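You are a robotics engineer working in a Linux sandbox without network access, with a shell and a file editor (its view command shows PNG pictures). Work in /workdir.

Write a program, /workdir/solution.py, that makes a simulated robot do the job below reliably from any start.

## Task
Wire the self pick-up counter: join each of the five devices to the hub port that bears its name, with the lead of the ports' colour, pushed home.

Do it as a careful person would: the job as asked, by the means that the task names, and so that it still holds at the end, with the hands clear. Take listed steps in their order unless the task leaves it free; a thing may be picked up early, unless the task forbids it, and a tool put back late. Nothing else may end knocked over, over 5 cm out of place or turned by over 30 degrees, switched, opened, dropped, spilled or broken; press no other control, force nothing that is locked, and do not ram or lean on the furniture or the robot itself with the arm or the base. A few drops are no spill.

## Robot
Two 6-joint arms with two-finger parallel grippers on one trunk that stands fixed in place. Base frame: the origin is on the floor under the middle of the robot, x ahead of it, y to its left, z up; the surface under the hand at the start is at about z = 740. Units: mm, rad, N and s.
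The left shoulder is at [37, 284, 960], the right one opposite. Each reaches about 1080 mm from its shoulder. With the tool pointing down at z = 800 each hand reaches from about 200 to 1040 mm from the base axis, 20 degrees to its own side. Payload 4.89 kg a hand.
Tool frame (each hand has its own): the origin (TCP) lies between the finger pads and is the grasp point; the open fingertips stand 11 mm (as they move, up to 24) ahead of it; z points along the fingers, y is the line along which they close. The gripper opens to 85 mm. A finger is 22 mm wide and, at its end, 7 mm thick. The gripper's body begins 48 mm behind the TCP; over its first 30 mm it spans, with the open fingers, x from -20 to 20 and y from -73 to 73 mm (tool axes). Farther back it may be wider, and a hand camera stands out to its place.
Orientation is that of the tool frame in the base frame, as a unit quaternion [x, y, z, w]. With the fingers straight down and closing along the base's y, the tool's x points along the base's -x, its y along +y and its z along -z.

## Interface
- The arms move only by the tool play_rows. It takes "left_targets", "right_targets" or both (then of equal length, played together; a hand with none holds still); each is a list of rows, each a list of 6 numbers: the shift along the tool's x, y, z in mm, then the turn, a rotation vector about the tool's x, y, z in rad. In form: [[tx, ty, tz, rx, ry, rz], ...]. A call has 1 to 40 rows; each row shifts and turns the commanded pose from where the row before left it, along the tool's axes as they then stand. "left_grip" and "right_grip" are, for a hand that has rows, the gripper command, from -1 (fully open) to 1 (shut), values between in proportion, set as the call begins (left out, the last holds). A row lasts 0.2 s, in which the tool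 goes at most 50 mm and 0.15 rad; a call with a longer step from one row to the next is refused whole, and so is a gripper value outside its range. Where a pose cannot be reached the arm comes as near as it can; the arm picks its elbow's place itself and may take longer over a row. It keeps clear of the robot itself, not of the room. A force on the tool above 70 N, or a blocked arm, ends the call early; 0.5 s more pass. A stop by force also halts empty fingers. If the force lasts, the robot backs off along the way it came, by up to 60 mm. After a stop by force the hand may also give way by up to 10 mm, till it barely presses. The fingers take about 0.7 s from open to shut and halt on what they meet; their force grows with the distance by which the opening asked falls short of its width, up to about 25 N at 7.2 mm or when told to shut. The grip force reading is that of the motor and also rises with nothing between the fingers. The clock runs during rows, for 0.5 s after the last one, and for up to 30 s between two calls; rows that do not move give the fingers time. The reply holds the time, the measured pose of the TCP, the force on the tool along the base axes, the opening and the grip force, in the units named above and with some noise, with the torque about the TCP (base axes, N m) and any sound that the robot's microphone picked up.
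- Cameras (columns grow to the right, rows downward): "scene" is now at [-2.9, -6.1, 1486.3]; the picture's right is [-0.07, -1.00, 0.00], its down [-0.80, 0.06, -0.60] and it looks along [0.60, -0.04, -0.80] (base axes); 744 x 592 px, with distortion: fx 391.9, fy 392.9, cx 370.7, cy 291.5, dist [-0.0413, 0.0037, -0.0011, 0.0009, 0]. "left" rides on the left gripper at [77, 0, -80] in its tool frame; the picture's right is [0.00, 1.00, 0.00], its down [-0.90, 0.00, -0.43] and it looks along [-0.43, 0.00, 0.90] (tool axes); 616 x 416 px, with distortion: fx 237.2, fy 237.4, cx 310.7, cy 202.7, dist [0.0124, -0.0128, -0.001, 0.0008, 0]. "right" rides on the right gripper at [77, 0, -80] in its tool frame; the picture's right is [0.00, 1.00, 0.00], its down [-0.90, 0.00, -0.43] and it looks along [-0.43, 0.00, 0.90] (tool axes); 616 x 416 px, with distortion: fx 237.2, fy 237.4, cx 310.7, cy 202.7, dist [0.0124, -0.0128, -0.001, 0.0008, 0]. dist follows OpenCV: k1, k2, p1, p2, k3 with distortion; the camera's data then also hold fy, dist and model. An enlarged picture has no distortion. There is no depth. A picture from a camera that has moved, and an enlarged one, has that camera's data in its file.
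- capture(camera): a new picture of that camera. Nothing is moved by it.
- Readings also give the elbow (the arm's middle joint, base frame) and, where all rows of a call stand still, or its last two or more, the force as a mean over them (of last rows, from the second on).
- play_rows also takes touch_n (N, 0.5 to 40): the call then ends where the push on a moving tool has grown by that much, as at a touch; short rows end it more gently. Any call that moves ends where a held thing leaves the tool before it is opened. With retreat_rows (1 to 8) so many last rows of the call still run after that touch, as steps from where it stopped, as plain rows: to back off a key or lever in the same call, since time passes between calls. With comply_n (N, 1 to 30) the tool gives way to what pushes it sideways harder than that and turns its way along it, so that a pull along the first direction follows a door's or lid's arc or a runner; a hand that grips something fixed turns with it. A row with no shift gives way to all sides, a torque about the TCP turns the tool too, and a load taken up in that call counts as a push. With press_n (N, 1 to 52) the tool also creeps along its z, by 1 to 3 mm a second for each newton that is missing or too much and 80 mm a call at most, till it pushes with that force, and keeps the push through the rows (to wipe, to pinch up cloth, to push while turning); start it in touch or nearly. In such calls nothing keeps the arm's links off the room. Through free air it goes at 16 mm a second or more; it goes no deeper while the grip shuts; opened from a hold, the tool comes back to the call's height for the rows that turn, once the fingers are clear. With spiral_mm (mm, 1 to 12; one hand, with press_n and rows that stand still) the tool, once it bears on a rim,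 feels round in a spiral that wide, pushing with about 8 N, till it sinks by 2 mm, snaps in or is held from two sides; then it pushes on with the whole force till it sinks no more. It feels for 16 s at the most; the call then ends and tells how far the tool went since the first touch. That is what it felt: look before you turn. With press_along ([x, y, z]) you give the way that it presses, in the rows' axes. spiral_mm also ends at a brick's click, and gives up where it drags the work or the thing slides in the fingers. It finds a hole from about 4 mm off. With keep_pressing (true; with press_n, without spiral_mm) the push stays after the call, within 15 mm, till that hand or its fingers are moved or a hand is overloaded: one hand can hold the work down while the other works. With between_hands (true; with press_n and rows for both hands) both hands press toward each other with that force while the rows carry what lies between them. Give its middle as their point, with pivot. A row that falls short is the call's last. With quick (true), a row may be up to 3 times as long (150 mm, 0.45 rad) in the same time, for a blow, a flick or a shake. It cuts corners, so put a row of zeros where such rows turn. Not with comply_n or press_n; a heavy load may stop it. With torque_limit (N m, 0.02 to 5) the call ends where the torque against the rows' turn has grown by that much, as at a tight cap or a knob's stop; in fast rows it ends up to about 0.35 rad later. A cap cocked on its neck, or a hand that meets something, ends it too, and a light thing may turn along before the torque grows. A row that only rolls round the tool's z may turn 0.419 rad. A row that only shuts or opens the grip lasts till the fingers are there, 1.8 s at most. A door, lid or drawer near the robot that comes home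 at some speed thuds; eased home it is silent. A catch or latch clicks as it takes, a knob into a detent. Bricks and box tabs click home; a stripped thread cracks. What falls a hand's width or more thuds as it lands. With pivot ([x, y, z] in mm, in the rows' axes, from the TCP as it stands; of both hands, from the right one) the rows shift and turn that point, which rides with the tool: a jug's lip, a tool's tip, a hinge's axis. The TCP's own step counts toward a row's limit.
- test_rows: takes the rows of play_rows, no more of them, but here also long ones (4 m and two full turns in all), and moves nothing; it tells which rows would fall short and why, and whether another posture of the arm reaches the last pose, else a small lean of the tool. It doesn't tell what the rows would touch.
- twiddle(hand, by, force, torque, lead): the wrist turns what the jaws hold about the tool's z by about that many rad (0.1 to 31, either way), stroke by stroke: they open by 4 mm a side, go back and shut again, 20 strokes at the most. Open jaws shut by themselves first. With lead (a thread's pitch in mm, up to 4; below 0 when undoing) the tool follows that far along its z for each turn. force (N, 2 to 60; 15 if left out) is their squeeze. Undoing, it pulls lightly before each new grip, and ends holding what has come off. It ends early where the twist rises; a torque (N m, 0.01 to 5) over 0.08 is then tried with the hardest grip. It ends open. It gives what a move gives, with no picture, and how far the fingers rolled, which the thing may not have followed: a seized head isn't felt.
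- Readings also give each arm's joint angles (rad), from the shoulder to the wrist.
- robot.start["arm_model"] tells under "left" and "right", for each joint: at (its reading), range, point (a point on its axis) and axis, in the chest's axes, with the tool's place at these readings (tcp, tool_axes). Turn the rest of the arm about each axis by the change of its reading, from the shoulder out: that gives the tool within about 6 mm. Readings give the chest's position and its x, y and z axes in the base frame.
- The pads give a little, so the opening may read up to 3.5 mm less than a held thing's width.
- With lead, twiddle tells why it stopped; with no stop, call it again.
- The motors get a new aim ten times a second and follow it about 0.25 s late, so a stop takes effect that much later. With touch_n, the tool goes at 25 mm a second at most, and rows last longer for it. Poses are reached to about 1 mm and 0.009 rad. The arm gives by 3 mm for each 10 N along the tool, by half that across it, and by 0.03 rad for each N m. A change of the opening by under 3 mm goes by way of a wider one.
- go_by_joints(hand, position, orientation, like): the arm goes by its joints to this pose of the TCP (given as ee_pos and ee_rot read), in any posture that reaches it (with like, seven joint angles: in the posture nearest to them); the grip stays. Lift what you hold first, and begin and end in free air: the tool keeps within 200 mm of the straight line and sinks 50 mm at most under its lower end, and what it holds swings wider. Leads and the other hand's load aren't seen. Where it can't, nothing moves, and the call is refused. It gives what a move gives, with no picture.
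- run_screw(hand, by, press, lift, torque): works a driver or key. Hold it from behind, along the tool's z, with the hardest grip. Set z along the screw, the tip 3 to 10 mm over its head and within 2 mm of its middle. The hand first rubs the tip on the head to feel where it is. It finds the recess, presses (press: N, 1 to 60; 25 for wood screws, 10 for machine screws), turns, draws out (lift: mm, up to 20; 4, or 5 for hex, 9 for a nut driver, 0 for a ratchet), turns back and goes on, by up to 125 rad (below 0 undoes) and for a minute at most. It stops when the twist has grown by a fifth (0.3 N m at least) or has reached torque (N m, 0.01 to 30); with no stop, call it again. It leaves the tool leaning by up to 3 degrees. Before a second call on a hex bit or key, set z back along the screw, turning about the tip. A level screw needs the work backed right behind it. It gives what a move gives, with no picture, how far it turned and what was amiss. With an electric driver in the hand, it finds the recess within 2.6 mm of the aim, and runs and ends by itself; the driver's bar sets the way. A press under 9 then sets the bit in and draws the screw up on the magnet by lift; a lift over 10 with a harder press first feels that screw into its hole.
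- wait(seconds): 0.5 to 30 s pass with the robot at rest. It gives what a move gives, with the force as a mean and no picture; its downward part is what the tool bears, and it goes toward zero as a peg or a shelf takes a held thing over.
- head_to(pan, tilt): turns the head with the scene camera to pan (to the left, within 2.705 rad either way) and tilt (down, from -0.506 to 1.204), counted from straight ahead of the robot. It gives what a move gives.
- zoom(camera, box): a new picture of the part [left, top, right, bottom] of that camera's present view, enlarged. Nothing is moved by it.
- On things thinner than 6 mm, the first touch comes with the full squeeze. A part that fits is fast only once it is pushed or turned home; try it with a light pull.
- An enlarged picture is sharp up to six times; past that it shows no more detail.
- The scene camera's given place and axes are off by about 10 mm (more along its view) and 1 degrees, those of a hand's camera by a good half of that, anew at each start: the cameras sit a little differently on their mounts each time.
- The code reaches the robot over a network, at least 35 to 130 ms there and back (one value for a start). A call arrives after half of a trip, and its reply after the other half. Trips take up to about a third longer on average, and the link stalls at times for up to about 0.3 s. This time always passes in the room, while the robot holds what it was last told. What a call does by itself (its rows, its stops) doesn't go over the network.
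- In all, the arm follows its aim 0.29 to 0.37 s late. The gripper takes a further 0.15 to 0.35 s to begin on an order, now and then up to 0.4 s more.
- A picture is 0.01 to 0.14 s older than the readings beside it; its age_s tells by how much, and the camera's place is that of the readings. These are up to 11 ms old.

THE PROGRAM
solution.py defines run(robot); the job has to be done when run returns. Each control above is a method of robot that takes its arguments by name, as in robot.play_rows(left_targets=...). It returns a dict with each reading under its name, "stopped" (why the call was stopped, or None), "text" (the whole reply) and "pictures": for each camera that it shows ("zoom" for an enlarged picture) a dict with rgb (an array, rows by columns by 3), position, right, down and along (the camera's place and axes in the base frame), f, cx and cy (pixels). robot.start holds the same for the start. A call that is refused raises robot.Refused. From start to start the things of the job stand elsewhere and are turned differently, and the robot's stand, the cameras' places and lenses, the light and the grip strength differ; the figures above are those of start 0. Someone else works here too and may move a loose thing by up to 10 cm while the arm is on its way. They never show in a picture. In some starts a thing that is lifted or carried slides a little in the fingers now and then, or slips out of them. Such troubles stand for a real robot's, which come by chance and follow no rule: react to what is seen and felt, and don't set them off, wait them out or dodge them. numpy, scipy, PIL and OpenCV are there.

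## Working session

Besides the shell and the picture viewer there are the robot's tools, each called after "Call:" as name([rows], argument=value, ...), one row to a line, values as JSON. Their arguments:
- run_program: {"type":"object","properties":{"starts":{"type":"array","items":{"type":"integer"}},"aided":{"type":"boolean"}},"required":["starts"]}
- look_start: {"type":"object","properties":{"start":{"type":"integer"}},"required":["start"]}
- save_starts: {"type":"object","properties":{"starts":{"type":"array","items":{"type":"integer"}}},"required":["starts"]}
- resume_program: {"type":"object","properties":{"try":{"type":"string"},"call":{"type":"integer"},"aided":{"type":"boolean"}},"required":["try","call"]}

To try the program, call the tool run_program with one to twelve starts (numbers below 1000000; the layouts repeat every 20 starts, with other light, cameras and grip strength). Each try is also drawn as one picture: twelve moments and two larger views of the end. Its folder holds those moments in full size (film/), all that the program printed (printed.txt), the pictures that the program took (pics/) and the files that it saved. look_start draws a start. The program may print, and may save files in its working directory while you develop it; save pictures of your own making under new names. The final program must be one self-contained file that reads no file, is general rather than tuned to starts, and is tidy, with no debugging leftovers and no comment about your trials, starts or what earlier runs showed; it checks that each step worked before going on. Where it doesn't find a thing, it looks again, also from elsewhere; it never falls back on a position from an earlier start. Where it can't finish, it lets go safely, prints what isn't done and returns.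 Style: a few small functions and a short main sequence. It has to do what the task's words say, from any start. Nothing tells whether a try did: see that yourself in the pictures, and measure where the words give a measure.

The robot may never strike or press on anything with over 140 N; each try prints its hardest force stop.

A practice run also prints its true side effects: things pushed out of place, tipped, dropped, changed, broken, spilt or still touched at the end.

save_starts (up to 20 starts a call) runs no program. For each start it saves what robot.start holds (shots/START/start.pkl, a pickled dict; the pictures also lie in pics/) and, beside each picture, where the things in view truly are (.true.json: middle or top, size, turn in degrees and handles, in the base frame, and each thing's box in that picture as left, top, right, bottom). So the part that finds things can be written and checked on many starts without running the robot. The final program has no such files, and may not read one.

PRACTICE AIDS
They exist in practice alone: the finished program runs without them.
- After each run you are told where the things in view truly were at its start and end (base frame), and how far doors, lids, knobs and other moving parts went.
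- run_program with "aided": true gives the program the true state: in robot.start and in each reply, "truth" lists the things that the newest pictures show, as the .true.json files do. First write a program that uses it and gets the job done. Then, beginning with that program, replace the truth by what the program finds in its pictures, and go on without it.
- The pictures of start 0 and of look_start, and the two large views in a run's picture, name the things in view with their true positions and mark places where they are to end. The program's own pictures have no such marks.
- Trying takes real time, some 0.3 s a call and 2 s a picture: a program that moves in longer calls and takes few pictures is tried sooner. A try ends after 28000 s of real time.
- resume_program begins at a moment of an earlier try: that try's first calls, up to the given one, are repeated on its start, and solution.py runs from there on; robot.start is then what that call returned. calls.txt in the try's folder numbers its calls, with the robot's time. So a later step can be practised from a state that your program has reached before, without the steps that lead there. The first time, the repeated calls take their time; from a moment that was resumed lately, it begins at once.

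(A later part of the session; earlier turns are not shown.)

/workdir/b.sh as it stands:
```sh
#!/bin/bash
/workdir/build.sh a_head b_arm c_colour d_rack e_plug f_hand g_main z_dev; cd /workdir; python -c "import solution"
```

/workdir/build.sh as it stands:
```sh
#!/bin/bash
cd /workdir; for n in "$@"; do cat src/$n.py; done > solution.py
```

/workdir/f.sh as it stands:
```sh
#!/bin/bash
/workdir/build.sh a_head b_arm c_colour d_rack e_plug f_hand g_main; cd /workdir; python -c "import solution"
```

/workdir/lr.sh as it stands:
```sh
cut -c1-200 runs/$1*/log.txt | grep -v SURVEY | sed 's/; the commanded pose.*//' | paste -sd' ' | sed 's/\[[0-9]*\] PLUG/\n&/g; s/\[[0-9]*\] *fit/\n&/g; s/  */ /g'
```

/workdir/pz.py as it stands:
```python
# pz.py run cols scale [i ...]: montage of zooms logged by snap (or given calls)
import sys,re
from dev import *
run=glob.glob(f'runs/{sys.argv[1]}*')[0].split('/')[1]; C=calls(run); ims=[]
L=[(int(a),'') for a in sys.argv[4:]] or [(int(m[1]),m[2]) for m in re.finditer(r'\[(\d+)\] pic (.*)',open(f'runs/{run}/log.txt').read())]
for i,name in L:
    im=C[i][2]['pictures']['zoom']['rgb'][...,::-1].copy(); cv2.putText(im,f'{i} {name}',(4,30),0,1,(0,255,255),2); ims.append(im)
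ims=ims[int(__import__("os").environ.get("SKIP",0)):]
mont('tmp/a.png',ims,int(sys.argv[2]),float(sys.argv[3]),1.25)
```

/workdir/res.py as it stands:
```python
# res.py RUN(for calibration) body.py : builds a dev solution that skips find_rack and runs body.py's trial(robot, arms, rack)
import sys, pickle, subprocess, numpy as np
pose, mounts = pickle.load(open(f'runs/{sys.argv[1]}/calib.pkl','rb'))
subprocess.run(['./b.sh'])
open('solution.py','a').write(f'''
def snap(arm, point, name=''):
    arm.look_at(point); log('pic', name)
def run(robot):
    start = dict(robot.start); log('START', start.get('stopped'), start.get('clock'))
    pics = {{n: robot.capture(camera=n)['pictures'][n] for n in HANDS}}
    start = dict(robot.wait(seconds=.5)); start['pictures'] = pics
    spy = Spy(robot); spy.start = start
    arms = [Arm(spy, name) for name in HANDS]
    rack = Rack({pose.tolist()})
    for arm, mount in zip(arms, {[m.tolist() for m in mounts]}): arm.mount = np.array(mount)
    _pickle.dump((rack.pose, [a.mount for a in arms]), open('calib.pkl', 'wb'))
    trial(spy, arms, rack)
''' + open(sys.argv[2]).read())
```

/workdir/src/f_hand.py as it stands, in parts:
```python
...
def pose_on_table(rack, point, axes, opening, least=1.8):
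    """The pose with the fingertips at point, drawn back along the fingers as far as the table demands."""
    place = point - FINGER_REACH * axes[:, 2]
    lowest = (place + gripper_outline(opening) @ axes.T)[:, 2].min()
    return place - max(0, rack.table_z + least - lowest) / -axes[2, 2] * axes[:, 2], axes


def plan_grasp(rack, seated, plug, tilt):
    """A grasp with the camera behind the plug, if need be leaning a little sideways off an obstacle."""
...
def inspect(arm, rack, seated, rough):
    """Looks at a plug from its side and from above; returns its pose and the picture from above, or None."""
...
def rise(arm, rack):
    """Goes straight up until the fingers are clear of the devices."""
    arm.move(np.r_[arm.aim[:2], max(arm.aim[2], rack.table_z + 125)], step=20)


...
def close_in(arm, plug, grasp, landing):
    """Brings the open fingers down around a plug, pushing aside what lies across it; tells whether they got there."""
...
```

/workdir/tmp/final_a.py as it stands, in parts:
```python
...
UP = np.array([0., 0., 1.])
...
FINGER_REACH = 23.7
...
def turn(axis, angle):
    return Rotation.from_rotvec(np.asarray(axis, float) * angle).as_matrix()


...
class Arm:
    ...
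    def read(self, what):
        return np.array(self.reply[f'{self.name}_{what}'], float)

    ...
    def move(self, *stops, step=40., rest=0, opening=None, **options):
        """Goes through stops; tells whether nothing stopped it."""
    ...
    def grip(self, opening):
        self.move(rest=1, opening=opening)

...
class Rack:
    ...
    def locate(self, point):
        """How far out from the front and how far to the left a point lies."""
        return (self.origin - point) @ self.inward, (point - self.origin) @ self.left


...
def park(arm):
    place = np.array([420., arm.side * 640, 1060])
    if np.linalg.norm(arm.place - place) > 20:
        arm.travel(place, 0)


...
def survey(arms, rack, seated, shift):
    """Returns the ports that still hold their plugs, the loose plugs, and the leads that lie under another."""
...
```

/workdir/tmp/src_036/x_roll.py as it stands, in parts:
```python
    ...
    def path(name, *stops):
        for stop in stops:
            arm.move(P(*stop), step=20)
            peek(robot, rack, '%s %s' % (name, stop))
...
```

Call:
resume_program(try="029_start102", call=53)

```text
start 102: the program ran to its end; ended at 236 s after 82 calls; force stops 0; side effects: none; picture: runs/048_start102/film.png
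truly, at the start (base frame, mm): red lead middle [420.0, 9.0, 743.0]; red plug middle [412.0, 261.0, 746.0], turned 2.0 degrees; red plug middle [430.0, -242.0, 746.0], turned -178.0 degrees; purple lead middle [470.0, -229.0, 742.0]; purple plug middle [483.0, 2.0, 745.0], turned -3.0 degrees; purple plug middle [459.0, -460.0, 745.0], turned 177.0 degrees; yellow lead middle [358.0, -32.0, 743.0]; yellow plug middle [351.0, 211.0, 746.0], turned 1.0 degrees; yellow plug middle [363.0, -275.0, 746.0], turned -179.0 degrees; green lead middle [338.0, -199.0, 742.0]; green plug middle [325.0, 65.0, 745.0], turned 3.0 degrees; green plug middle [350.0, -462.0, 745.0], turned -177.0 degrees; white lead middle [272.0, 33.0, 742.0]; white plug middle [282.0, 293.0, 745.0], turned -2.0 degrees; white plug middle [264.0, -227.0, 745.0], turned 178.0 degrees; battery middle [411.0, -517.0, 767.0], turned -90.0 degrees
truly, at the end (base frame, mm): red lead middle [420.0, 9.0, 743.0]; red plug middle [412.0, 261.0, 746.0], turned 2.0 degrees; red plug middle [430.0, -242.0, 746.0], turned -178.0 degrees; purple lead middle [470.0, -229.0, 742.0]; purple plug middle [483.0, 2.0, 745.0], turned -3.0 degrees; purple plug middle [459.0, -460.0, 745.0], turned 177.0 degrees; yellow lead middle [354.0, 207.0, 749.0]; yellow plug middle [513.0, 159.0, 775.0], turned -88.0 degrees; yellow plug middle [353.0, 90.0, 746.0], turned -134.0 degrees; green lead middle [338.0, -199.0, 742.0]; green plug middle [325.0, 65.0, 745.0], turned 3.0 degrees; green plug middle [350.0, -462.0, 745.0], turned -177.0 degrees; white lead middle [272.0, 33.0, 742.0]; white plug middle [282.0, 293.0, 745.0], turned -2.0 degrees; white plug middle [264.0, -227.0, 745.0], turned 178.0 degrees; battery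 middle [411.0, -621.0, 767.0], turned -90.0 degrees
```

```bash
cd /workdir && sh lr.sh 048; python pz.py 048 6 .4
```

```text
[0] START None 102.8 
[9] fit left [173. 116.9] z6.1 ypr [-49. -1. -4.] doubt 0.005 [13] pic at [14] grip 2.9 [0.1 0.7 0.3] [15] grip 2.9 [0.7 1.1 0. ] [16] pic turned 
[23] fit left [174.4 116.3] z6.9 ypr [-45. -1. 73.] doubt 0.004 [23] pic 1.7 [27] pic at [28] grip 3.2 [-0.6 0.7 0.5] [29] grip 3.2 [-4.1 -0.3 -0.6] [30] pic turned 
[37] fit left [174.4 116.3] z5.8 ypr [-45. -1. -6.] doubt 0.004 [37] pic 1.7 [41] pic at [42] grip 2.5 [-0.8 -0.2 -0.2] [43] grip 2.5 [-1.2 -0.2 0.8] [44] pic turned 
[51] fit left [174.5 116.1] z6.6 ypr [-45. -0. -4.] doubt 0.004 [51] pic -1.7 [55] pic at [56] grip 2.3 [ 0.7 -0.5 0.2] [57] grip 2.3 [ 0.1 0.5 -0.7] [58] pic turned 
[65] fit left [174.4 116.1] z6.0 ypr [-45. -1. -5.] doubt 0.004 [65] pic -1.7 [69] pic at [70] grip 2.5 [-0.7 -0.4 0.7] [71] grip 2.5 [-1.8 -0.2 0.2] [72] pic turned 
[79] fit left [174.6 116.1] z5.6 ypr [-44. -1. -5.] doubt 0.004 [79] pic -1.7
```

View /workdir/tmp/a.png

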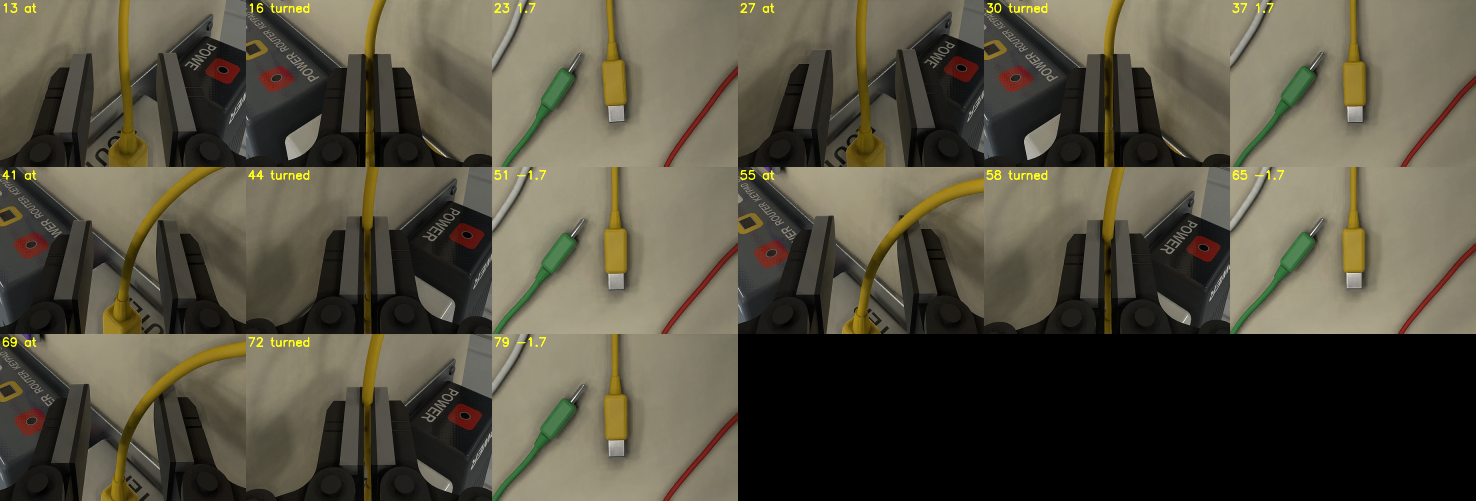

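```bash
cd /workdir && ./f.sh && md5sum solution.py tmp/final_a.py && ls runs | tail -5 && for r in 030_start110 030_start111; do echo == $r; grep -B5 -A14 ONSIDE runs/$r/log.txt | grep -v SURVEY | cut -c1-90; done
```

```text
8750af895c225512af179ea4ce1da612  solution.py
8750af895c225512af179ea4ce1da612  tmp/final_a.py
044_start102
045_start102
046_start102
047_start102
048_start102
== 030_start110
[249] PLUG purple [144. -69.] tries 0 (5, '')
[255]   fit right [146.4 -65.8] z8.0 ypr [ 74.  -0. -89.] doubt 0.002
[256]   down 0 0 
[261]   grip 9.9
[261]   ONSIDE
[272] PLUG purple [121. -45.] tries 1 (5, '')
[278]   fit right [120.6 -44.4] z3.9 ypr [ 6. -1.  6.] doubt 0.002
[279]   down 16 3.3 
[279]   ploughed
[286]   slid -0.4 
[286]   grip 16.7
[290]   push [-0.1  0.1 -0.7] SNAP
[296] PLUG white [ 230. -196.] tries 0 (8, '')
[303]   fit right [ 230.  -196.2] z5.3 ypr [-91.  -1.  -2.] doubt 0.018
[305]   down 0 0 
[311]   slid 0.4 
[311]   grip 13.9
== 030_start111
[53] PLUG yellow [138. 116.] tries 0 (3, '')
[59]   fit left [138.  116.6] z6.8 ypr [-56.   1.  -2.] doubt 0.003
[60]   down 42 3.0 
[60]   ploughed
[66]   grip 11.8
[66]   ONSIDE
[77] PLUG yellow [159. 128.] tries 1 (3, '')
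[83]   fit left [158.6 129.5] z6.5 ypr [-7.  1. -4.] doubt 0.003
[84]   down 4 3.3 W7
[84]   ploughed
[91]   slid 0.8 
[91]   grip 14.9
[95]   push [ 1.2 -0.  -0.3] SNAP
[101] PLUG red [103. 330.] tries 0 (0, '')
[107]   fit left [103.6 330.7] z5.9 ypr [98.  0.  1.] doubt 0.009
[108]   down 0 0 
[114]   slid 0.8 
[114]   grip 12.1
```

```bash
cd /workdir && python - <<'E'
import glob,re,os
for f in sorted(glob.glob('runs/0[12]*/log.txt')):
    T=open(f).read(); out=[]
    for m in re.finditer(r'\[(\d+)\] PLUG yellow([^\n]*)\n(.*?)(?=\[\d+\] PLUG|\Z)',T,re.S):
        g=re.search(r'grip (1[23]\.\d)',m[3]); r=re.search(r'ypr \[([^\]]*)\]',m[3])
        if g and 12.6<float(g[1])<13.5: out.append((int(m[1]),g[1],r and r[1].split()[-1]))
    if out: print(f[5:-8],out[:5],os.path.exists(f[:-7]+'calib.pkl'))
E
```

```text
012_start1 [(257, '13.0', '88.'), (275, '13.2', '88.')] True
012_start7 [(288, '12.8', '89.')] True
016_start1 [(129, '13.0', '87.')] True
017_start12 [(186, '12.8', '89.')] True
017_start3 [(196, '12.8', '88.')] True
017_start4 [(436, '13.4', '89.'), (458, '13.1', '52.'), (481, '13.2', '82.'), (503, '13.2', '55.'), (526, '13.0', '57.')] True
017_start7 [(288, '13.3', '88.')] True
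017_start8 [(317, '12.9', '92.'), (340, '13.2', '69.'), (363, '12.7', '91.'), (386, '13.1', '80.'), (451, '13.0', '91.')] True
025_start18 [(81, '12.9', '91.'), (215, '13.2', '89.'), (284, '13.0', '90.'), (306, '13.2', '89.'), (371, '13.1', '89.')] True
028_start33 [(99, '13.3', '88.'), (123, '12.8', '89.'), (166, '12.8', '86.'), (190, '12.7', '88.'), (214, '12.8', '87.')] True
```

```bash
cd /workdir && head -24 runs/028_start33/log.txt | grep -v SURVEY | cut -c1-110; echo; grep -B14 '^\[129\] PLUG' runs/016_start1/log.txt | grep -v SURVEY| cut -c1-110; cat > tmp/x1.py <<'E'
def look_plug(arms, rack, seated, colour='yellow'):
    seated, plugs, covered = survey(arms, rack, seated, 0)
    rough = next(p for p in plugs if p.colour == colour)
    park(arms[1])
    return inspect(arms[0], rack, seated, rough)
def flip(arm, rack, seated, plug, picture, way, lean, overlap):
    grasp = plan_grasp(rack, seated, plug, 0)
    close_in(arm, plug, (grasp[0] + 3 * UP, grasp[1]), 0)
    arm.grip(0); thick = arm.read('opening'); log('first', thick)
    tall = 28 - thick
    arm.grip(thick + 5)
    arm.move(np.r_[arm.aim[:2], rack.table_z + tall - overlap + FINGER_REACH], step=4, rest=1)
    arm.grip(0); log('second', arm.read('opening'), (arm.place[2] - rack.table_z - FINGER_REACH).round(1))
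    point = np.r_[arm.place[:2], rack.table_z]
    axes = arm.aim_axes @ turn([1, 0, 0], way * lean)
    place, _ = pose_on_table(rack, point, axes, thick + 4, 0)
    arm.move(arm.aim + 25 * UP, (place + 25 * UP, axes), step=10)
    arm.move(place - 6 * UP, step=3, touch_n=3); log('down', (arm.place - place).round(1), arm.read('force'))
    arm.move(arm.aim + 1.5 * UP, rest=1)
    snap(arm, point, 'down')
    arm.grip(thick + 3.2); log('open', arm.read('opening'), arm.read('force'))
    snap(arm, point, 'open')
    back = -axes[:, 2] * [1, 1, 0] / np.linalg.norm(axes[:2, 2])
    arm.move(arm.aim + 30 * back, step=3)
    rise(arm, rack)
def trial(robot, arms, rack):
    arm, seated = arms[0], {1}
    plug, picture = look_plug(arms, rack, seated); log('pic', 'start')
    for way, lean, overlap in ((1, .95, 5), (-1, .95, 5), (1, 1.05, 5), (-1, 1.05, 5), (1, 1., 4)):
        flip(arm, rack, seated, plug, picture, way, lean, overlap)
        plug, picture = inspect(arm, rack, seated, plug); log('pic', way)
E
python res.py 028_start33 tmp/x1.py && python -c "import solution"
```

```text
[25] rack [626.0317  25.059  774.931    0.0004] [array([ 78.1592,   1.5804, -82.0906,  -0.3595,  -0.3577,   1.
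[31] PLUG yellow [131. 191.] tries 0 ('left', 0.0, 1, '')
[35]   fit [131.8 190.4] z6.8 ypr [91. -0.  1.] doubt 0.00/0.009 | err [-0.   0.8  0.8] yaw 0 tilt 90 [740.0, 
[39]   down 0 0  [ 0.2  1.  -0.4] [0. 0. 1.]
[41]   grip 15.3 15.3
[42]   slid 0.4 true [-0.3  0.5 -0.5] 
[44]   FAULT [160. 487.] 134
[52] PLUG yellow [148.  83.] tries 0 ('left', 0.0, 1, 'D')
[56]   fit [148.1  80. ] z6.5 ypr [-98.  -0.   4.] doubt 0.04/0.003 | err [-0.6  0.7 -0.6] yaw 0 tilt 90 [740.
[60]   down -22 3.3  [0.6 0.  0.4] [-1.  0.  0.]
[61]   ploughed [-1.  -0.3  0.5] [ 0.4 -0.4  0.5]
[63]   grip 16.0 15.7
[64]   slid -4.0 true [-2.8  0.2 -2. ] HIDDEN 0.14
[65]        play_rows ['heard: thud']
[70]   before [-17.2  -0.7   0.4] 15.1
[71]   push [ 1.9 -0.3 -1. ] [-2.2  0.  -0.8] SNAP
[79] PLUG yellow [202. 212.] tries 0 ('left', 0.0, 3, '')
[83]   fit [202.2 211.8] z9.7 ypr [-52.   1.  57.] doubt 0.00/0.003 | err [-0.6  0.1 -0.4] yaw 0 tilt 90 [740.
[87]   down -44 0.1  [ 0.6  0.3 -0.2] [0. 0. 0.]
[88]   ploughed [ 0.5 -1.4  0.1] [-0.5 -0.3  0.1]
[90]   grip 7.0 7.0

[89]   fit [183.2 186.7] z6.5 ypr [90.  3.  3.] doubt 0.07/0.025 | err [-0.3  0.3  1.2] yaw 0 tilt 88 [740.0, 
[92]   down -24 1.7  [-0.1 -0.1  0.9] [-0.  0.  0.]
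[93]   ploughed [-0.6  0.1  1. ] [-0.7  0.1 -0.4]
[95]   grip 14.0 14.0
[98]   before [-11.    0.3   0.2] 14.0
[99]   push [-1.  -0.3  0.6] [-2.7  0.  -0.9] SNAP
[107] PLUG yellow [103. 279.] tries 0 ('left', 1, 'D')
[111]   fit [103.9 277.5] z6.7 ypr [95. -0.  3.] doubt 0.05/0.008 | err [0.  0.2 0.5] yaw 0 tilt 90 [740.0, 75
[114]   down 0 0 W20 [0.6 0.8 1. ] [-0. -0. -1.]
[116]   grip 15.0 14.7
[120]   before [-18.8  -0.4  -0.3] 15.4
[121]   push [-0.1 -0.3  0.3] [-2.5  0.  -2.3] SNAP
[129] PLUG yellow [128. 108.] tries 0 ('left', 3, '')
```

Call:
resume_program(try="028_start33", call=99)

```text
start 33: the program crashed; ended at 224 s after 12 calls; force stops 0; side effects: none; picture: runs/049_start33/film.png
truly, at the start (base frame, mm): red lead middle [554.0, 46.0, 743.0]; red plug middle [541.0, 298.0, 746.0], turned 3.0 degrees; red plug middle [561.0, -206.0, 746.0], turned 179.0 degrees; purple lead middle [557.0, -129.0, 742.0]; purple plug middle [527.0, 100.0, 745.0], turned 8.0 degrees; purple plug middle [589.0, -358.0, 745.0], turned -172.0 degrees; yellow lead middle [479.0, -25.0, 743.0]; yellow plug middle [495.0, 217.0, 746.0], turned 1.0 degrees; yellow plug middle [460.0, -267.0, 746.0], turned 176.0 degrees; green lead middle [513.0, -137.0, 743.0]; green plug middle [484.0, 126.0, 746.0], turned 10.0 degrees; green plug middle [538.0, -400.0, 745.0], turned -174.0 degrees; white lead middle [411.0, 50.0, 742.0]; white plug middle [415.0, 310.0, 745.0], turned -1.0 degrees; white plug middle [409.0, -210.0, 745.0], turned 179.0 degrees; battery middle [511.0, -467.0, 767.0], turned -90.0 degrees
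truly, at the end (base frame, mm): red lead middle [554.0, 46.0, 743.0]; red plug middle [541.0, 298.0, 746.0], turned 3.0 degrees; red plug middle [561.0, -206.0, 746.0], turned 179.0 degrees; purple lead middle [557.0, -129.0, 742.0]; purple plug middle [527.0, 100.0, 745.0], turned 8.0 degrees; purple plug middle [589.0, -358.0, 745.0], turned -172.0 degrees; yellow lead middle [452.0, 314.0, 747.0]; yellow plug middle [458.0, 205.0, 748.0], turned 101.0 degrees; yellow plug middle [588.0, 218.0, 751.0], turned -31.0 degrees; green lead middle [507.0, -58.0, 742.0]; green plug middle [441.0, 196.0, 745.0], turned 23.0 degrees; green plug middle [530.0, -320.0, 745.0], turned -178.0 degrees; white lead middle [390.0, 42.0, 742.0]; white plug middle [461.0, 264.0, 745.0], turned -52.0 degrees; white plug middle [409.0, -214.0, 745.0], turned -180.0 degrees; tag barrel middle [421.0, -623.0, 772.0], turned -90.0 degrees
Traceback (most recent call last):
  File "solution.py", line 1076, in run
    trial(spy, arms, rack)
    ~~~~~^^^^^^^^^^^^^^^^^
  File "solution.py", line 1106, in trial
    flip(arm, rack, seated, plug, picture, way, lean, overlap)
    ~~~~^^^^^^^^^^^^^^^^^^^^^^^^^^^^^^^^^^^^^^^^^^^^^^^^^^^^^^
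  File "solution.py", line 1084, in flip
    close_in(arm, plug, (grasp[0] + 3 * UP, grasp[1]), 0)
                         ~~~~~^^^
TypeError: 'NoneType' object is not subscriptable
```

```bash
cd /workdir && python - <<'E'
s=open('tmp/x1.py').read()
s=s.replace("    arm, seated = arms[0], {1}\n","    arm = arms[0]; seated = survey(arms, rack, set(range(10)), 0)[0]\n")
s=s.replace("    rough = next(p for p in plugs if p.colour == colour)","    rough = next(p for p in plugs if p.colour == colour and rack.locate(p.place)[0] > 45)")
open('tmp/x1.py','w').write(s)
E
python res.py 016_start1 tmp/x1.py && python -c "import solution; print('ok')"
```

```text
ok
```

Call:
resume_program(try="016_start1", call=129)

```text
start 1: the program ran to its end; ended at 397 s after 111 calls; force stops 1, the hardest at 73 N; side effects: none; picture: runs/050_start1/film.png
truly, at the start (base frame, mm): red lead middle [489.0, 75.0, 743.0]; red plug middle [480.0, 327.0, 746.0], turned 1.0 degrees; red plug middle [501.0, -177.0, 746.0], turned 178.0 degrees; purple lead middle [443.0, -72.0, 742.0]; purple plug middle [431.0, 160.0, 745.0], turned 4.0 degrees; purple plug middle [457.0, -303.0, 745.0], turned -177.0 degrees; yellow lead middle [451.0, 135.0, 743.0]; yellow plug middle [419.0, 376.0, 746.0], turned 7.0 degrees; yellow plug middle [467.0, -107.0, 746.0], turned 179.0 degrees; green lead middle [352.0, 66.0, 742.0]; green plug middle [331.0, 329.0, 745.0], turned 4.0 degrees; green plug middle [371.0, -197.0, 745.0], turned -176.0 degrees; white lead middle [273.0, -25.0, 742.0]; white plug middle [277.0, 235.0, 745.0], turned -1.0 degrees; white plug middle [271.0, -285.0, 745.0], turned 179.0 degrees
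truly, at the end (base frame, mm): red lead middle [489.0, 75.0, 743.0]; red plug middle [480.0, 327.0, 746.0], turned 1.0 degrees; red plug middle [501.0, -177.0, 746.0], turned 178.0 degrees; purple lead middle [394.0, -31.0, 756.0]; purple plug middle [512.0, 31.0, 775.0], turned -90.0 degrees; purple plug middle [511.0, -92.0, 775.0], turned -90.0 degrees; yellow lead middle [454.0, 150.0, 743.0]; yellow plug middle [430.0, 392.0, 746.0], turned 8.0 degrees; yellow plug middle [466.0, -93.0, 746.0], turned -177.0 degrees; green lead middle [386.0, -141.0, 755.0]; green plug middle [514.0, -13.0, 775.0], turned -90.0 degrees; green plug middle [514.0, -266.0, 775.0], turned -90.0 degrees; white lead middle [292.0, -24.0, 742.0]; white plug middle [277.0, 235.0, 745.0], turned 0.0 degrees; white plug middle [359.0, -272.0, 745.0], turned -154.0 degrees; battery middle [411.0, -573.0, 767.0], turned -90.0 degrees
```

```bash
cd /workdir && ls && wc -l src/* && cat f.sh b.sh && sh lr.sh 050 | tail -80
```

```text
b.sh
ba1.py
base.py
build.sh
cl.py
dev.py
e1.py
e2.py
e3.py
e4.py
ed.py
f.sh
fin.py
l.sh
lg.py
lr.sh
m1.py
m2.py
m3.py
mo.py
mont.py
pics
pz.py
res.py
runs
shots
solution.py
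src
start0
t1.py
t10.py
t11.py
t12.py
t13.py
t14.py
t15.py
t16.py
t17.py
t18.py
t19.py
t2.py
t20.py
t21.py
t22.py
t23.py
t24.py
t3.py
t4.py
t5.py
t6.py
t7.py
t8.py
t9.py
tmp
zm.py
   76 src/a_head.py
  139 src/b_arm.py
   36 src/c_colour.py
  138 src/d_rack.py
  148 src/e_plug.py
  292 src/f_hand.py
  181 src/g_main.py
   79 src/x_aided.py
   43 src/x_exp.py
   10 src/x_fault.py
   22 src/x_reach.py
   36 src/x_ret.py
   38 src/x_roll.py
    8 src/x_survey.py
   53 src/z_dev.py
 1299 total
#!/bin/bash
/workdir/build.sh a_head b_arm c_colour d_rack e_plug f_hand g_main; cd /workdir; python -c "import solution"
#!/bin/bash
/workdir/build.sh a_head b_arm c_colour d_rack e_plug f_hand g_main z_dev; cd /workdir; python -c "import solution"
[0] START None 248.6 
[13] fit left [107.3 299.3] z7.0 ypr [97. -0. 3.] doubt 0.007 [13] pic start [17] first 14.7 [20] second 15.4 8.6 [21] SHORT n: row 7 (row 7: the arm would meet the robot's body; short by 6.0 mm and 0.122 rad) [22] SHORT n: row 2 (row 2: the arm would meet the robot's body; short by 3.0 mm and 0.0 rad) [22] down [26.3 3.7 26.9] [-0.9 -0.5 -0.4] [24] pic down [25] open 17.9 [-0.1 -0.4 -0.7] [26] pic open [27] SHORT n: row 3 (row 3: the arm would meet the robot's body; short by 3.0 mm and 0.0 rad) 
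[32] fit left [113.6 300.9] z6.2 ypr [100. -1. 5.] doubt 0.007 [32] pic 1 [36] first 14.8 [39] second 14.6 7.3 [41] down [-3.9 -0.5 33.9] [-0.1 -0.5 0.6] [43] pic down [44] open 18.0 [0. 0.4 1.2] [45] pic open 
[51] fit left [ 97.6 307.2] z6.1 ypr [98. -0. 1.] doubt 0.007 [51] pic -1 [55] first 15.4 [58] second 15.1 7.4 [59] SHORT n: row 7 (row 7: the arm would meet the robot's body; short by 6.0 mm and 0.122 rad) [60] SHORT n: row 3 (row 3: the arm would meet the robot's body; short by 3.0 mm and 0.0 rad) [60] down [33.9 4.5 26.7] [0.1 0.5 0.2] [62] pic down [63] open 19.5 [ 0.6 -0.1 0.3] [64] pic open [65] SHORT n: row 3 (row 3: the arm would meet the robot's body; short by 4.0 mm and 0.0 rad) 
[70] fit left [105.9 307.7] z6.2 ypr [99. -1. 5.] doubt 0.007 [70] pic 1 [74] first 14.9 [77] second 15.1 7.9 [78] STOP stopped in row 12 (left hand): the force on the tool passed its limit at 73 N (the readings are from after the stop) [79] down [-8.3 -1.3 38.9] [-0.4 0.4 1. ] [81] pic down [82] open 18.3 [-0.1 -0.6 -0.7] [83] pic open 
[89] fit left [ 89. 314.6] z5.9 ypr [97. -0. 0.] doubt 0.006 [89] pic -1 [93] first 15.2 [96] second 15.0 7.9 [97] SHORT n: row 7 (row 7: the arm would meet the robot's body; short by 3.0 mm and 0.07 rad) [98] SHORT n: row 2 (row 2: the arm would meet the robot's body; short by 3.0 mm and 0.0 rad) [98] down [28.4 4.3 27.3] [0.5 0.3 0.1] [100] pic down [101] open 17.8 [ 0.2 -0.6 -0.1] [102] pic open [103] SHORT n: row 4 (row 4: the arm would meet the robot's body; short by 3.0 mm and 0.0 rad) 
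[108] fit left [ 96.3 315.9] z6.4 ypr [98. -1. 6.] doubt 0.008 [108] pic 1
```

```bash
cd /workdir && cat src/a_head* src/b_arm* src/c_colour*
```

```text
"""Wires the pick-up counter: each lead joins a device to the hub port of the same colour.

The hand cameras find the rack and the plugs. A lead's first plug is drawn outward and goes into its device,
its second one is folded back to the hub. The table is looked over after every step. Units are mm, rad and N.
"""
from collections import namedtuple
from functools import lru_cache
from itertools import product

import cv2
import numpy as np
from numpy.lib.stride_tricks import sliding_window_view
from scipy.optimize import least_squares
from scipy.spatial.transform import Rotation
from scipy.special import expit

UP = np.array([0., 0., 1.])
HANDS = ('left', 'right')
STILL = [0.] * 6
TABLE_Z = 740.
FINGER_REACH = 23.7
TILTS = (0., .3, .5)
MOST_TRIES, MOST_ROUNDS, MOST_CHECKS = 6, 45, 4
HANG_LANES = (170., 150., 185., 160.)

# The rack: each port's colour and its place along the front, to the left of the hub's middle.
PORTS = [('red', 290.), ('yellow', 185.), ('red', 88.), ('yellow', 44.), ('white', 0.),
         ('purple', -44.), ('green', -88.), ('purple', -167.), ('white', -256.), ('green', -341.)]
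HUB, LEFT_LEADS = range(2, 7), ('yellow', 'red')
PORT_RISE = 35.
PORT_PLATE = (23.1, 19.1)
RACK_SPAN, RACK_HEIGHT = (-378., 328.), 80.
# The part of the table where leads can lie: how far out from the front, and from where to where along it.
MAT = (310., -468., 400.)
# How far to the left or right a lead is drawn by one plug to bring its other plug in front of the hub.
DRAW_LEFT, DRAW_RIGHT = 580., -497.

# A plug is a boot, a block and a metal tip in a line.
Shape = namedtuple('Shape', 'width height tip')
PLUGS = {'red': Shape(12., 12., 10.), 'yellow': Shape(15., 13., 13.), 'white': Shape(14., 10., 6.),
         'purple': Shape(17., 10., 9.), 'green': Shape(11., 11., 14.)}
BLOCK, BOOT, ROUNDING, WHITE_TOP = 28., 10., 2.8, 5.
YAWS = np.radians(np.arange(-180, 180, 10))


def mate(index):
    """The other port of the same colour."""
    return next(other for other, (colour, _) in enumerate(PORTS) if colour == PORTS[index][0] and other != index)


def device_port(colour):
    return next(index for index, (other, _) in enumerate(PORTS) if other == colour and index not in HUB)


def outward(colour):
    """1 if a lead's device stands left of the hub, -1 if right of it."""
    return 1 if colour in LEFT_LEADS else -1


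def turn(axis, angle):
    return Rotation.from_rotvec(np.asarray(axis, float) * angle).as_matrix()


def heading(yaw):
    return np.array([np.cos(yaw), np.sin(yaw), 0.])


def pointing_down(yaw, tilt=0.):
    """The tool's axes with the fingers down and the camera looking towards yaw, the wrist leaning back by tilt."""
    return turn(UP, yaw) @ np.diag([-1., 1., -1.]) @ turn([0, 1, 0], -tilt)


def rotvec(matrix):
    return Rotation.from_matrix(matrix).as_rotvec()


# ---------------------------------------------------------------- arms and cameras

class Picture:
    """An undistorted picture and its camera, which rides on a carrier (place, axes) at a mount."""

    def __init__(self, data, carrier, mount):
        self.f, self.centre = data['f'], np.array([data['cx'], data['cy']])
        self.carrier = carrier
        self.set_mount(mount)
        self.rgb = unclip(data['rgb'], self.f / (self.place[2] - TABLE_Z))

    def set_mount(self, mount):
        place, axes = self.carrier
        self.place, self.axes = place + axes @ mount[:3], axes @ turn(mount[3:], 1)

    def project(self, points):
        local = (np.asarray(points) - self.place) @ self.axes
        return local[..., :2] / np.maximum(local[..., 2:], 1) * self.f + self.centre

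    def shows(self, points):
        pixels = self.project(points)
        return ((pixels >= 0) & (pixels <= np.array(self.rgb.shape[1::-1]) - 1)).all(axis=-1)

    def sample(self, points, image=None):
        pixels = self.project(points).astype(np.float32)
        return cv2.remap(self.rgb if image is None else image, pixels[..., 0], pixels[..., 1], cv2.INTER_LINEAR)


def unclip(rgb, pixels_per_mm):
    """Gives narrow things that are too bright for the camera the bluish tint by which the white lead is known."""
    rgb, size = np.array(rgb, np.float32), int(19 * pixels_per_mm)
    narrow = cv2.morphologyEx(rgb.max(axis=-1), cv2.MORPH_TOPHAT, np.ones((size, size)))
    rgb[..., 2] += 30 * np.clip((rgb[..., 2] - 245) / 8, 0, 1) * np.clip((narrow - 8) / 10, 0, 1)
    return rgb


def given_mount(data, place, axes):
    """The camera's pose as its picture gives it, as a shift and a turn in a carrier's axes."""
    camera_axes = np.column_stack([data['right'], data['down'], data['along']])
    return np.r_[(data['position'] - place) @ axes, rotvec(axes.T @ camera_axes)]


def plane_grid(middle, across, down, width, height, step):
    """The points of a rectangle in space, laid out like a picture's pixels."""
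    columns, rows = (np.arange(-round(size / 2 / step), round(size / 2 / step) + 1) * step for size in (width, height))
    return middle + columns[None, :, None] * across + rows[:, None, None] * down


class Arm:
    """One arm with its gripper and camera, moved by poses (place, axes) in the base frame."""

    def __init__(self, robot, name):
        self.robot, self.name = robot, name
        self.side = 1 if name == 'left' else -1
        self.reply, self.lens = robot.start, robot.start['pictures'][name]
        self.aim, self.aim_axes = self.place, self.axes
        self.mount = self.given_mount = given_mount(self.lens, self.place, self.axes)

    def read(self, what):
        return np.array(self.reply[f'{self.name}_{what}'], float)

    def heard(self, sound):
        return sound in str(self.reply.get('heard', ''))

    @property
    def place(self):
        return self.read('ee_pos')

    @property
    def axes(self):
        return Rotation.from_quat(self.read('ee_rot')).as_matrix()

    def rows_through(self, stops, step, angle):
        """The rows from the commanded pose through stops, each a place or a pose, and the pose they end at."""
        rows, place, axes = [], self.aim, self.aim_axes
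        for stop in stops:
            goal, goal_axes = stop if isinstance(stop, tuple) else (stop, axes)
            shift, swing = (goal - place) @ axes, rotvec(axes.T @ goal_axes)
            count = int(max(1, np.ceil(np.linalg.norm(shift) / step), np.ceil(np.linalg.norm(swing) / angle)))
            rows += [(np.r_[shift @ turn(swing, i / count), swing] / count).tolist() for i in range(count)]
            place, axes = goal, goal_axes
        return rows, place, axes

    def reaches(self, *stops):
        rows = self.rows_through(stops, 200., .8)[0]
        try:
            return 'fall short' not in self.robot.test_rows(**{f'{self.name}_targets': rows})['text']
        except self.robot.Refused:
            return False

    def move(self, *stops, step=40., rest=0, opening=None, **options):
        """Goes through stops; tells whether nothing stopped it."""
        rows, self.aim, self.aim_axes = self.rows_through(stops, step, .12)
        rows += [STILL] * rest
        if opening is not None:
            options[f'{self.name}_grip'] = float(np.clip(1 - opening / 42.5, -1, 1))
        for first in range(0, len(rows), 40):
            self.reply = self.robot.play_rows(**{f'{self.name}_targets': rows[first:first + 40]}, **options)
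            if self.reply['stopped'] or 'out of reach' in self.reply['text'] or 'press_n' in options:
                self.aim, self.aim_axes = self.place, self.axes
                return False
        self.track()
        return True

    def track(self):
        """The joints move in small steps, so the commanded pose is kept as a mean of the readings in free air."""
        if np.linalg.norm(self.read('force')) < 3:
            gain = .35 if np.linalg.norm(self.place - self.aim) < 10 else 1
            self.aim = self.aim + gain * (self.place - self.aim)
            self.aim_axes = self.aim_axes @ turn(rotvec(self.aim_axes.T @ self.axes), gain)

    def travel(self, place, yaw):
        """Goes through free air with open fingers, first turning a wrist that is near its end back."""
        wrist = self.read('joint angles')[-1]
        unwound = self.aim_axes @ turn(UP, wrist - np.clip(wrist, -1.7, 1.7))
        self.move((self.aim, unwound), (place, pointing_down(yaw)), rest=1, opening=85)

    def grip(self, opening):
        self.move(rest=1, opening=opening)

    def look(self, box):
        data = self.robot.zoom(camera=self.name, box=list(box))['pictures']['zoom']
        return Picture(data, (self.place, self.axes), self.mount)

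    def look_at(self, point):
        """A picture enlarged three times around a point."""
        size = np.array(self.lens['rgb'].shape[1::-1])
        corner = Picture(self.lens, (self.place, self.axes), self.mount).project(point) - size / 6
        corner = np.clip(corner, 0, size - size // 3).astype(int)
        return self.look(np.r_[corner, corner + size // 3].tolist())

    def viewpoint(self, target, azimuth, elevation, distance, roll=0.):
        """The tool's pose at which the camera looks at target."""
        along = np.cos(elevation) * heading(azimuth) - np.sin(elevation) * UP
        right = heading(azimuth + np.pi / 2)
        axes = np.column_stack([right, np.cross(along, right), along]) @ turn(UP, roll) @ turn(self.mount[3:], -1)
        return target - distance * along - axes @ self.mount[:3], axes


# ---------------------------------------------------------------- colours

# Each colour against the table top, as log(red / green) and log(blue / green).
TINTS = {'red': (.89, .05), 'yellow': (.11, -.92), 'purple': (.23, .77), 'green': (-.59, -.35)}


def table_colour(picture, middle, size=300):
    points = plane_grid(np.r_[middle[:2], TABLE_Z], heading(0), heading(np.pi / 2), .6 * size, size, 4)
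    shown = picture.shows(points)
    return np.median(picture.sample(points)[shown] if shown.any() else picture.rgb.reshape(-1, 3), axis=0)


def likeness(rgb, table, colour):
    """How much each pixel has of a colour: about 1 for the pure colour, 0 for any other."""
    ratio = np.log((rgb + 4) / (table + 4))
    red, blue = ratio[..., 0] - ratio[..., 1], ratio[..., 2] - ratio[..., 1]
    a, b = np.array(TINTS[colour]) / np.dot(TINTS[colour], TINTS[colour])
    return np.clip(red * a + blue * b - 1.2 * np.abs(red * b - blue * a), 0, 1).astype(np.float32)


def lead_maps(rgb, table):
    """For each lead, how far each pixel belongs to it. White is a little bluer than the table, and not dark."""
    maps = {colour: likeness(rgb, table, colour) for colour in TINTS}
    ratio = np.log((rgb + 4) / (table + 4))
    white = np.minimum.reduce([(ratio[..., 2] - ratio[..., 0] - .02) / .1, (ratio.mean(axis=-1) + .55) / .25,
                               (.22 - np.maximum.reduce([maps[c] for c in ('red', 'yellow', 'green')])) / .1,
                               (.3 - maps['purple']) / .1])
    lit = np.clip((ratio.max(axis=-1) + 1.4) / .3, 0, 1)
    maps = {colour: np.clip((match - .12) / .42, 0, 1) * lit for colour, match in maps.items()}
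    return {**maps, 'white': np.clip(white, 0, 1).astype(np.float32)}


def own_and_other(maps, colour):
    return maps[colour], np.maximum.reduce([match for other, match in maps.items() if other != colour])
```

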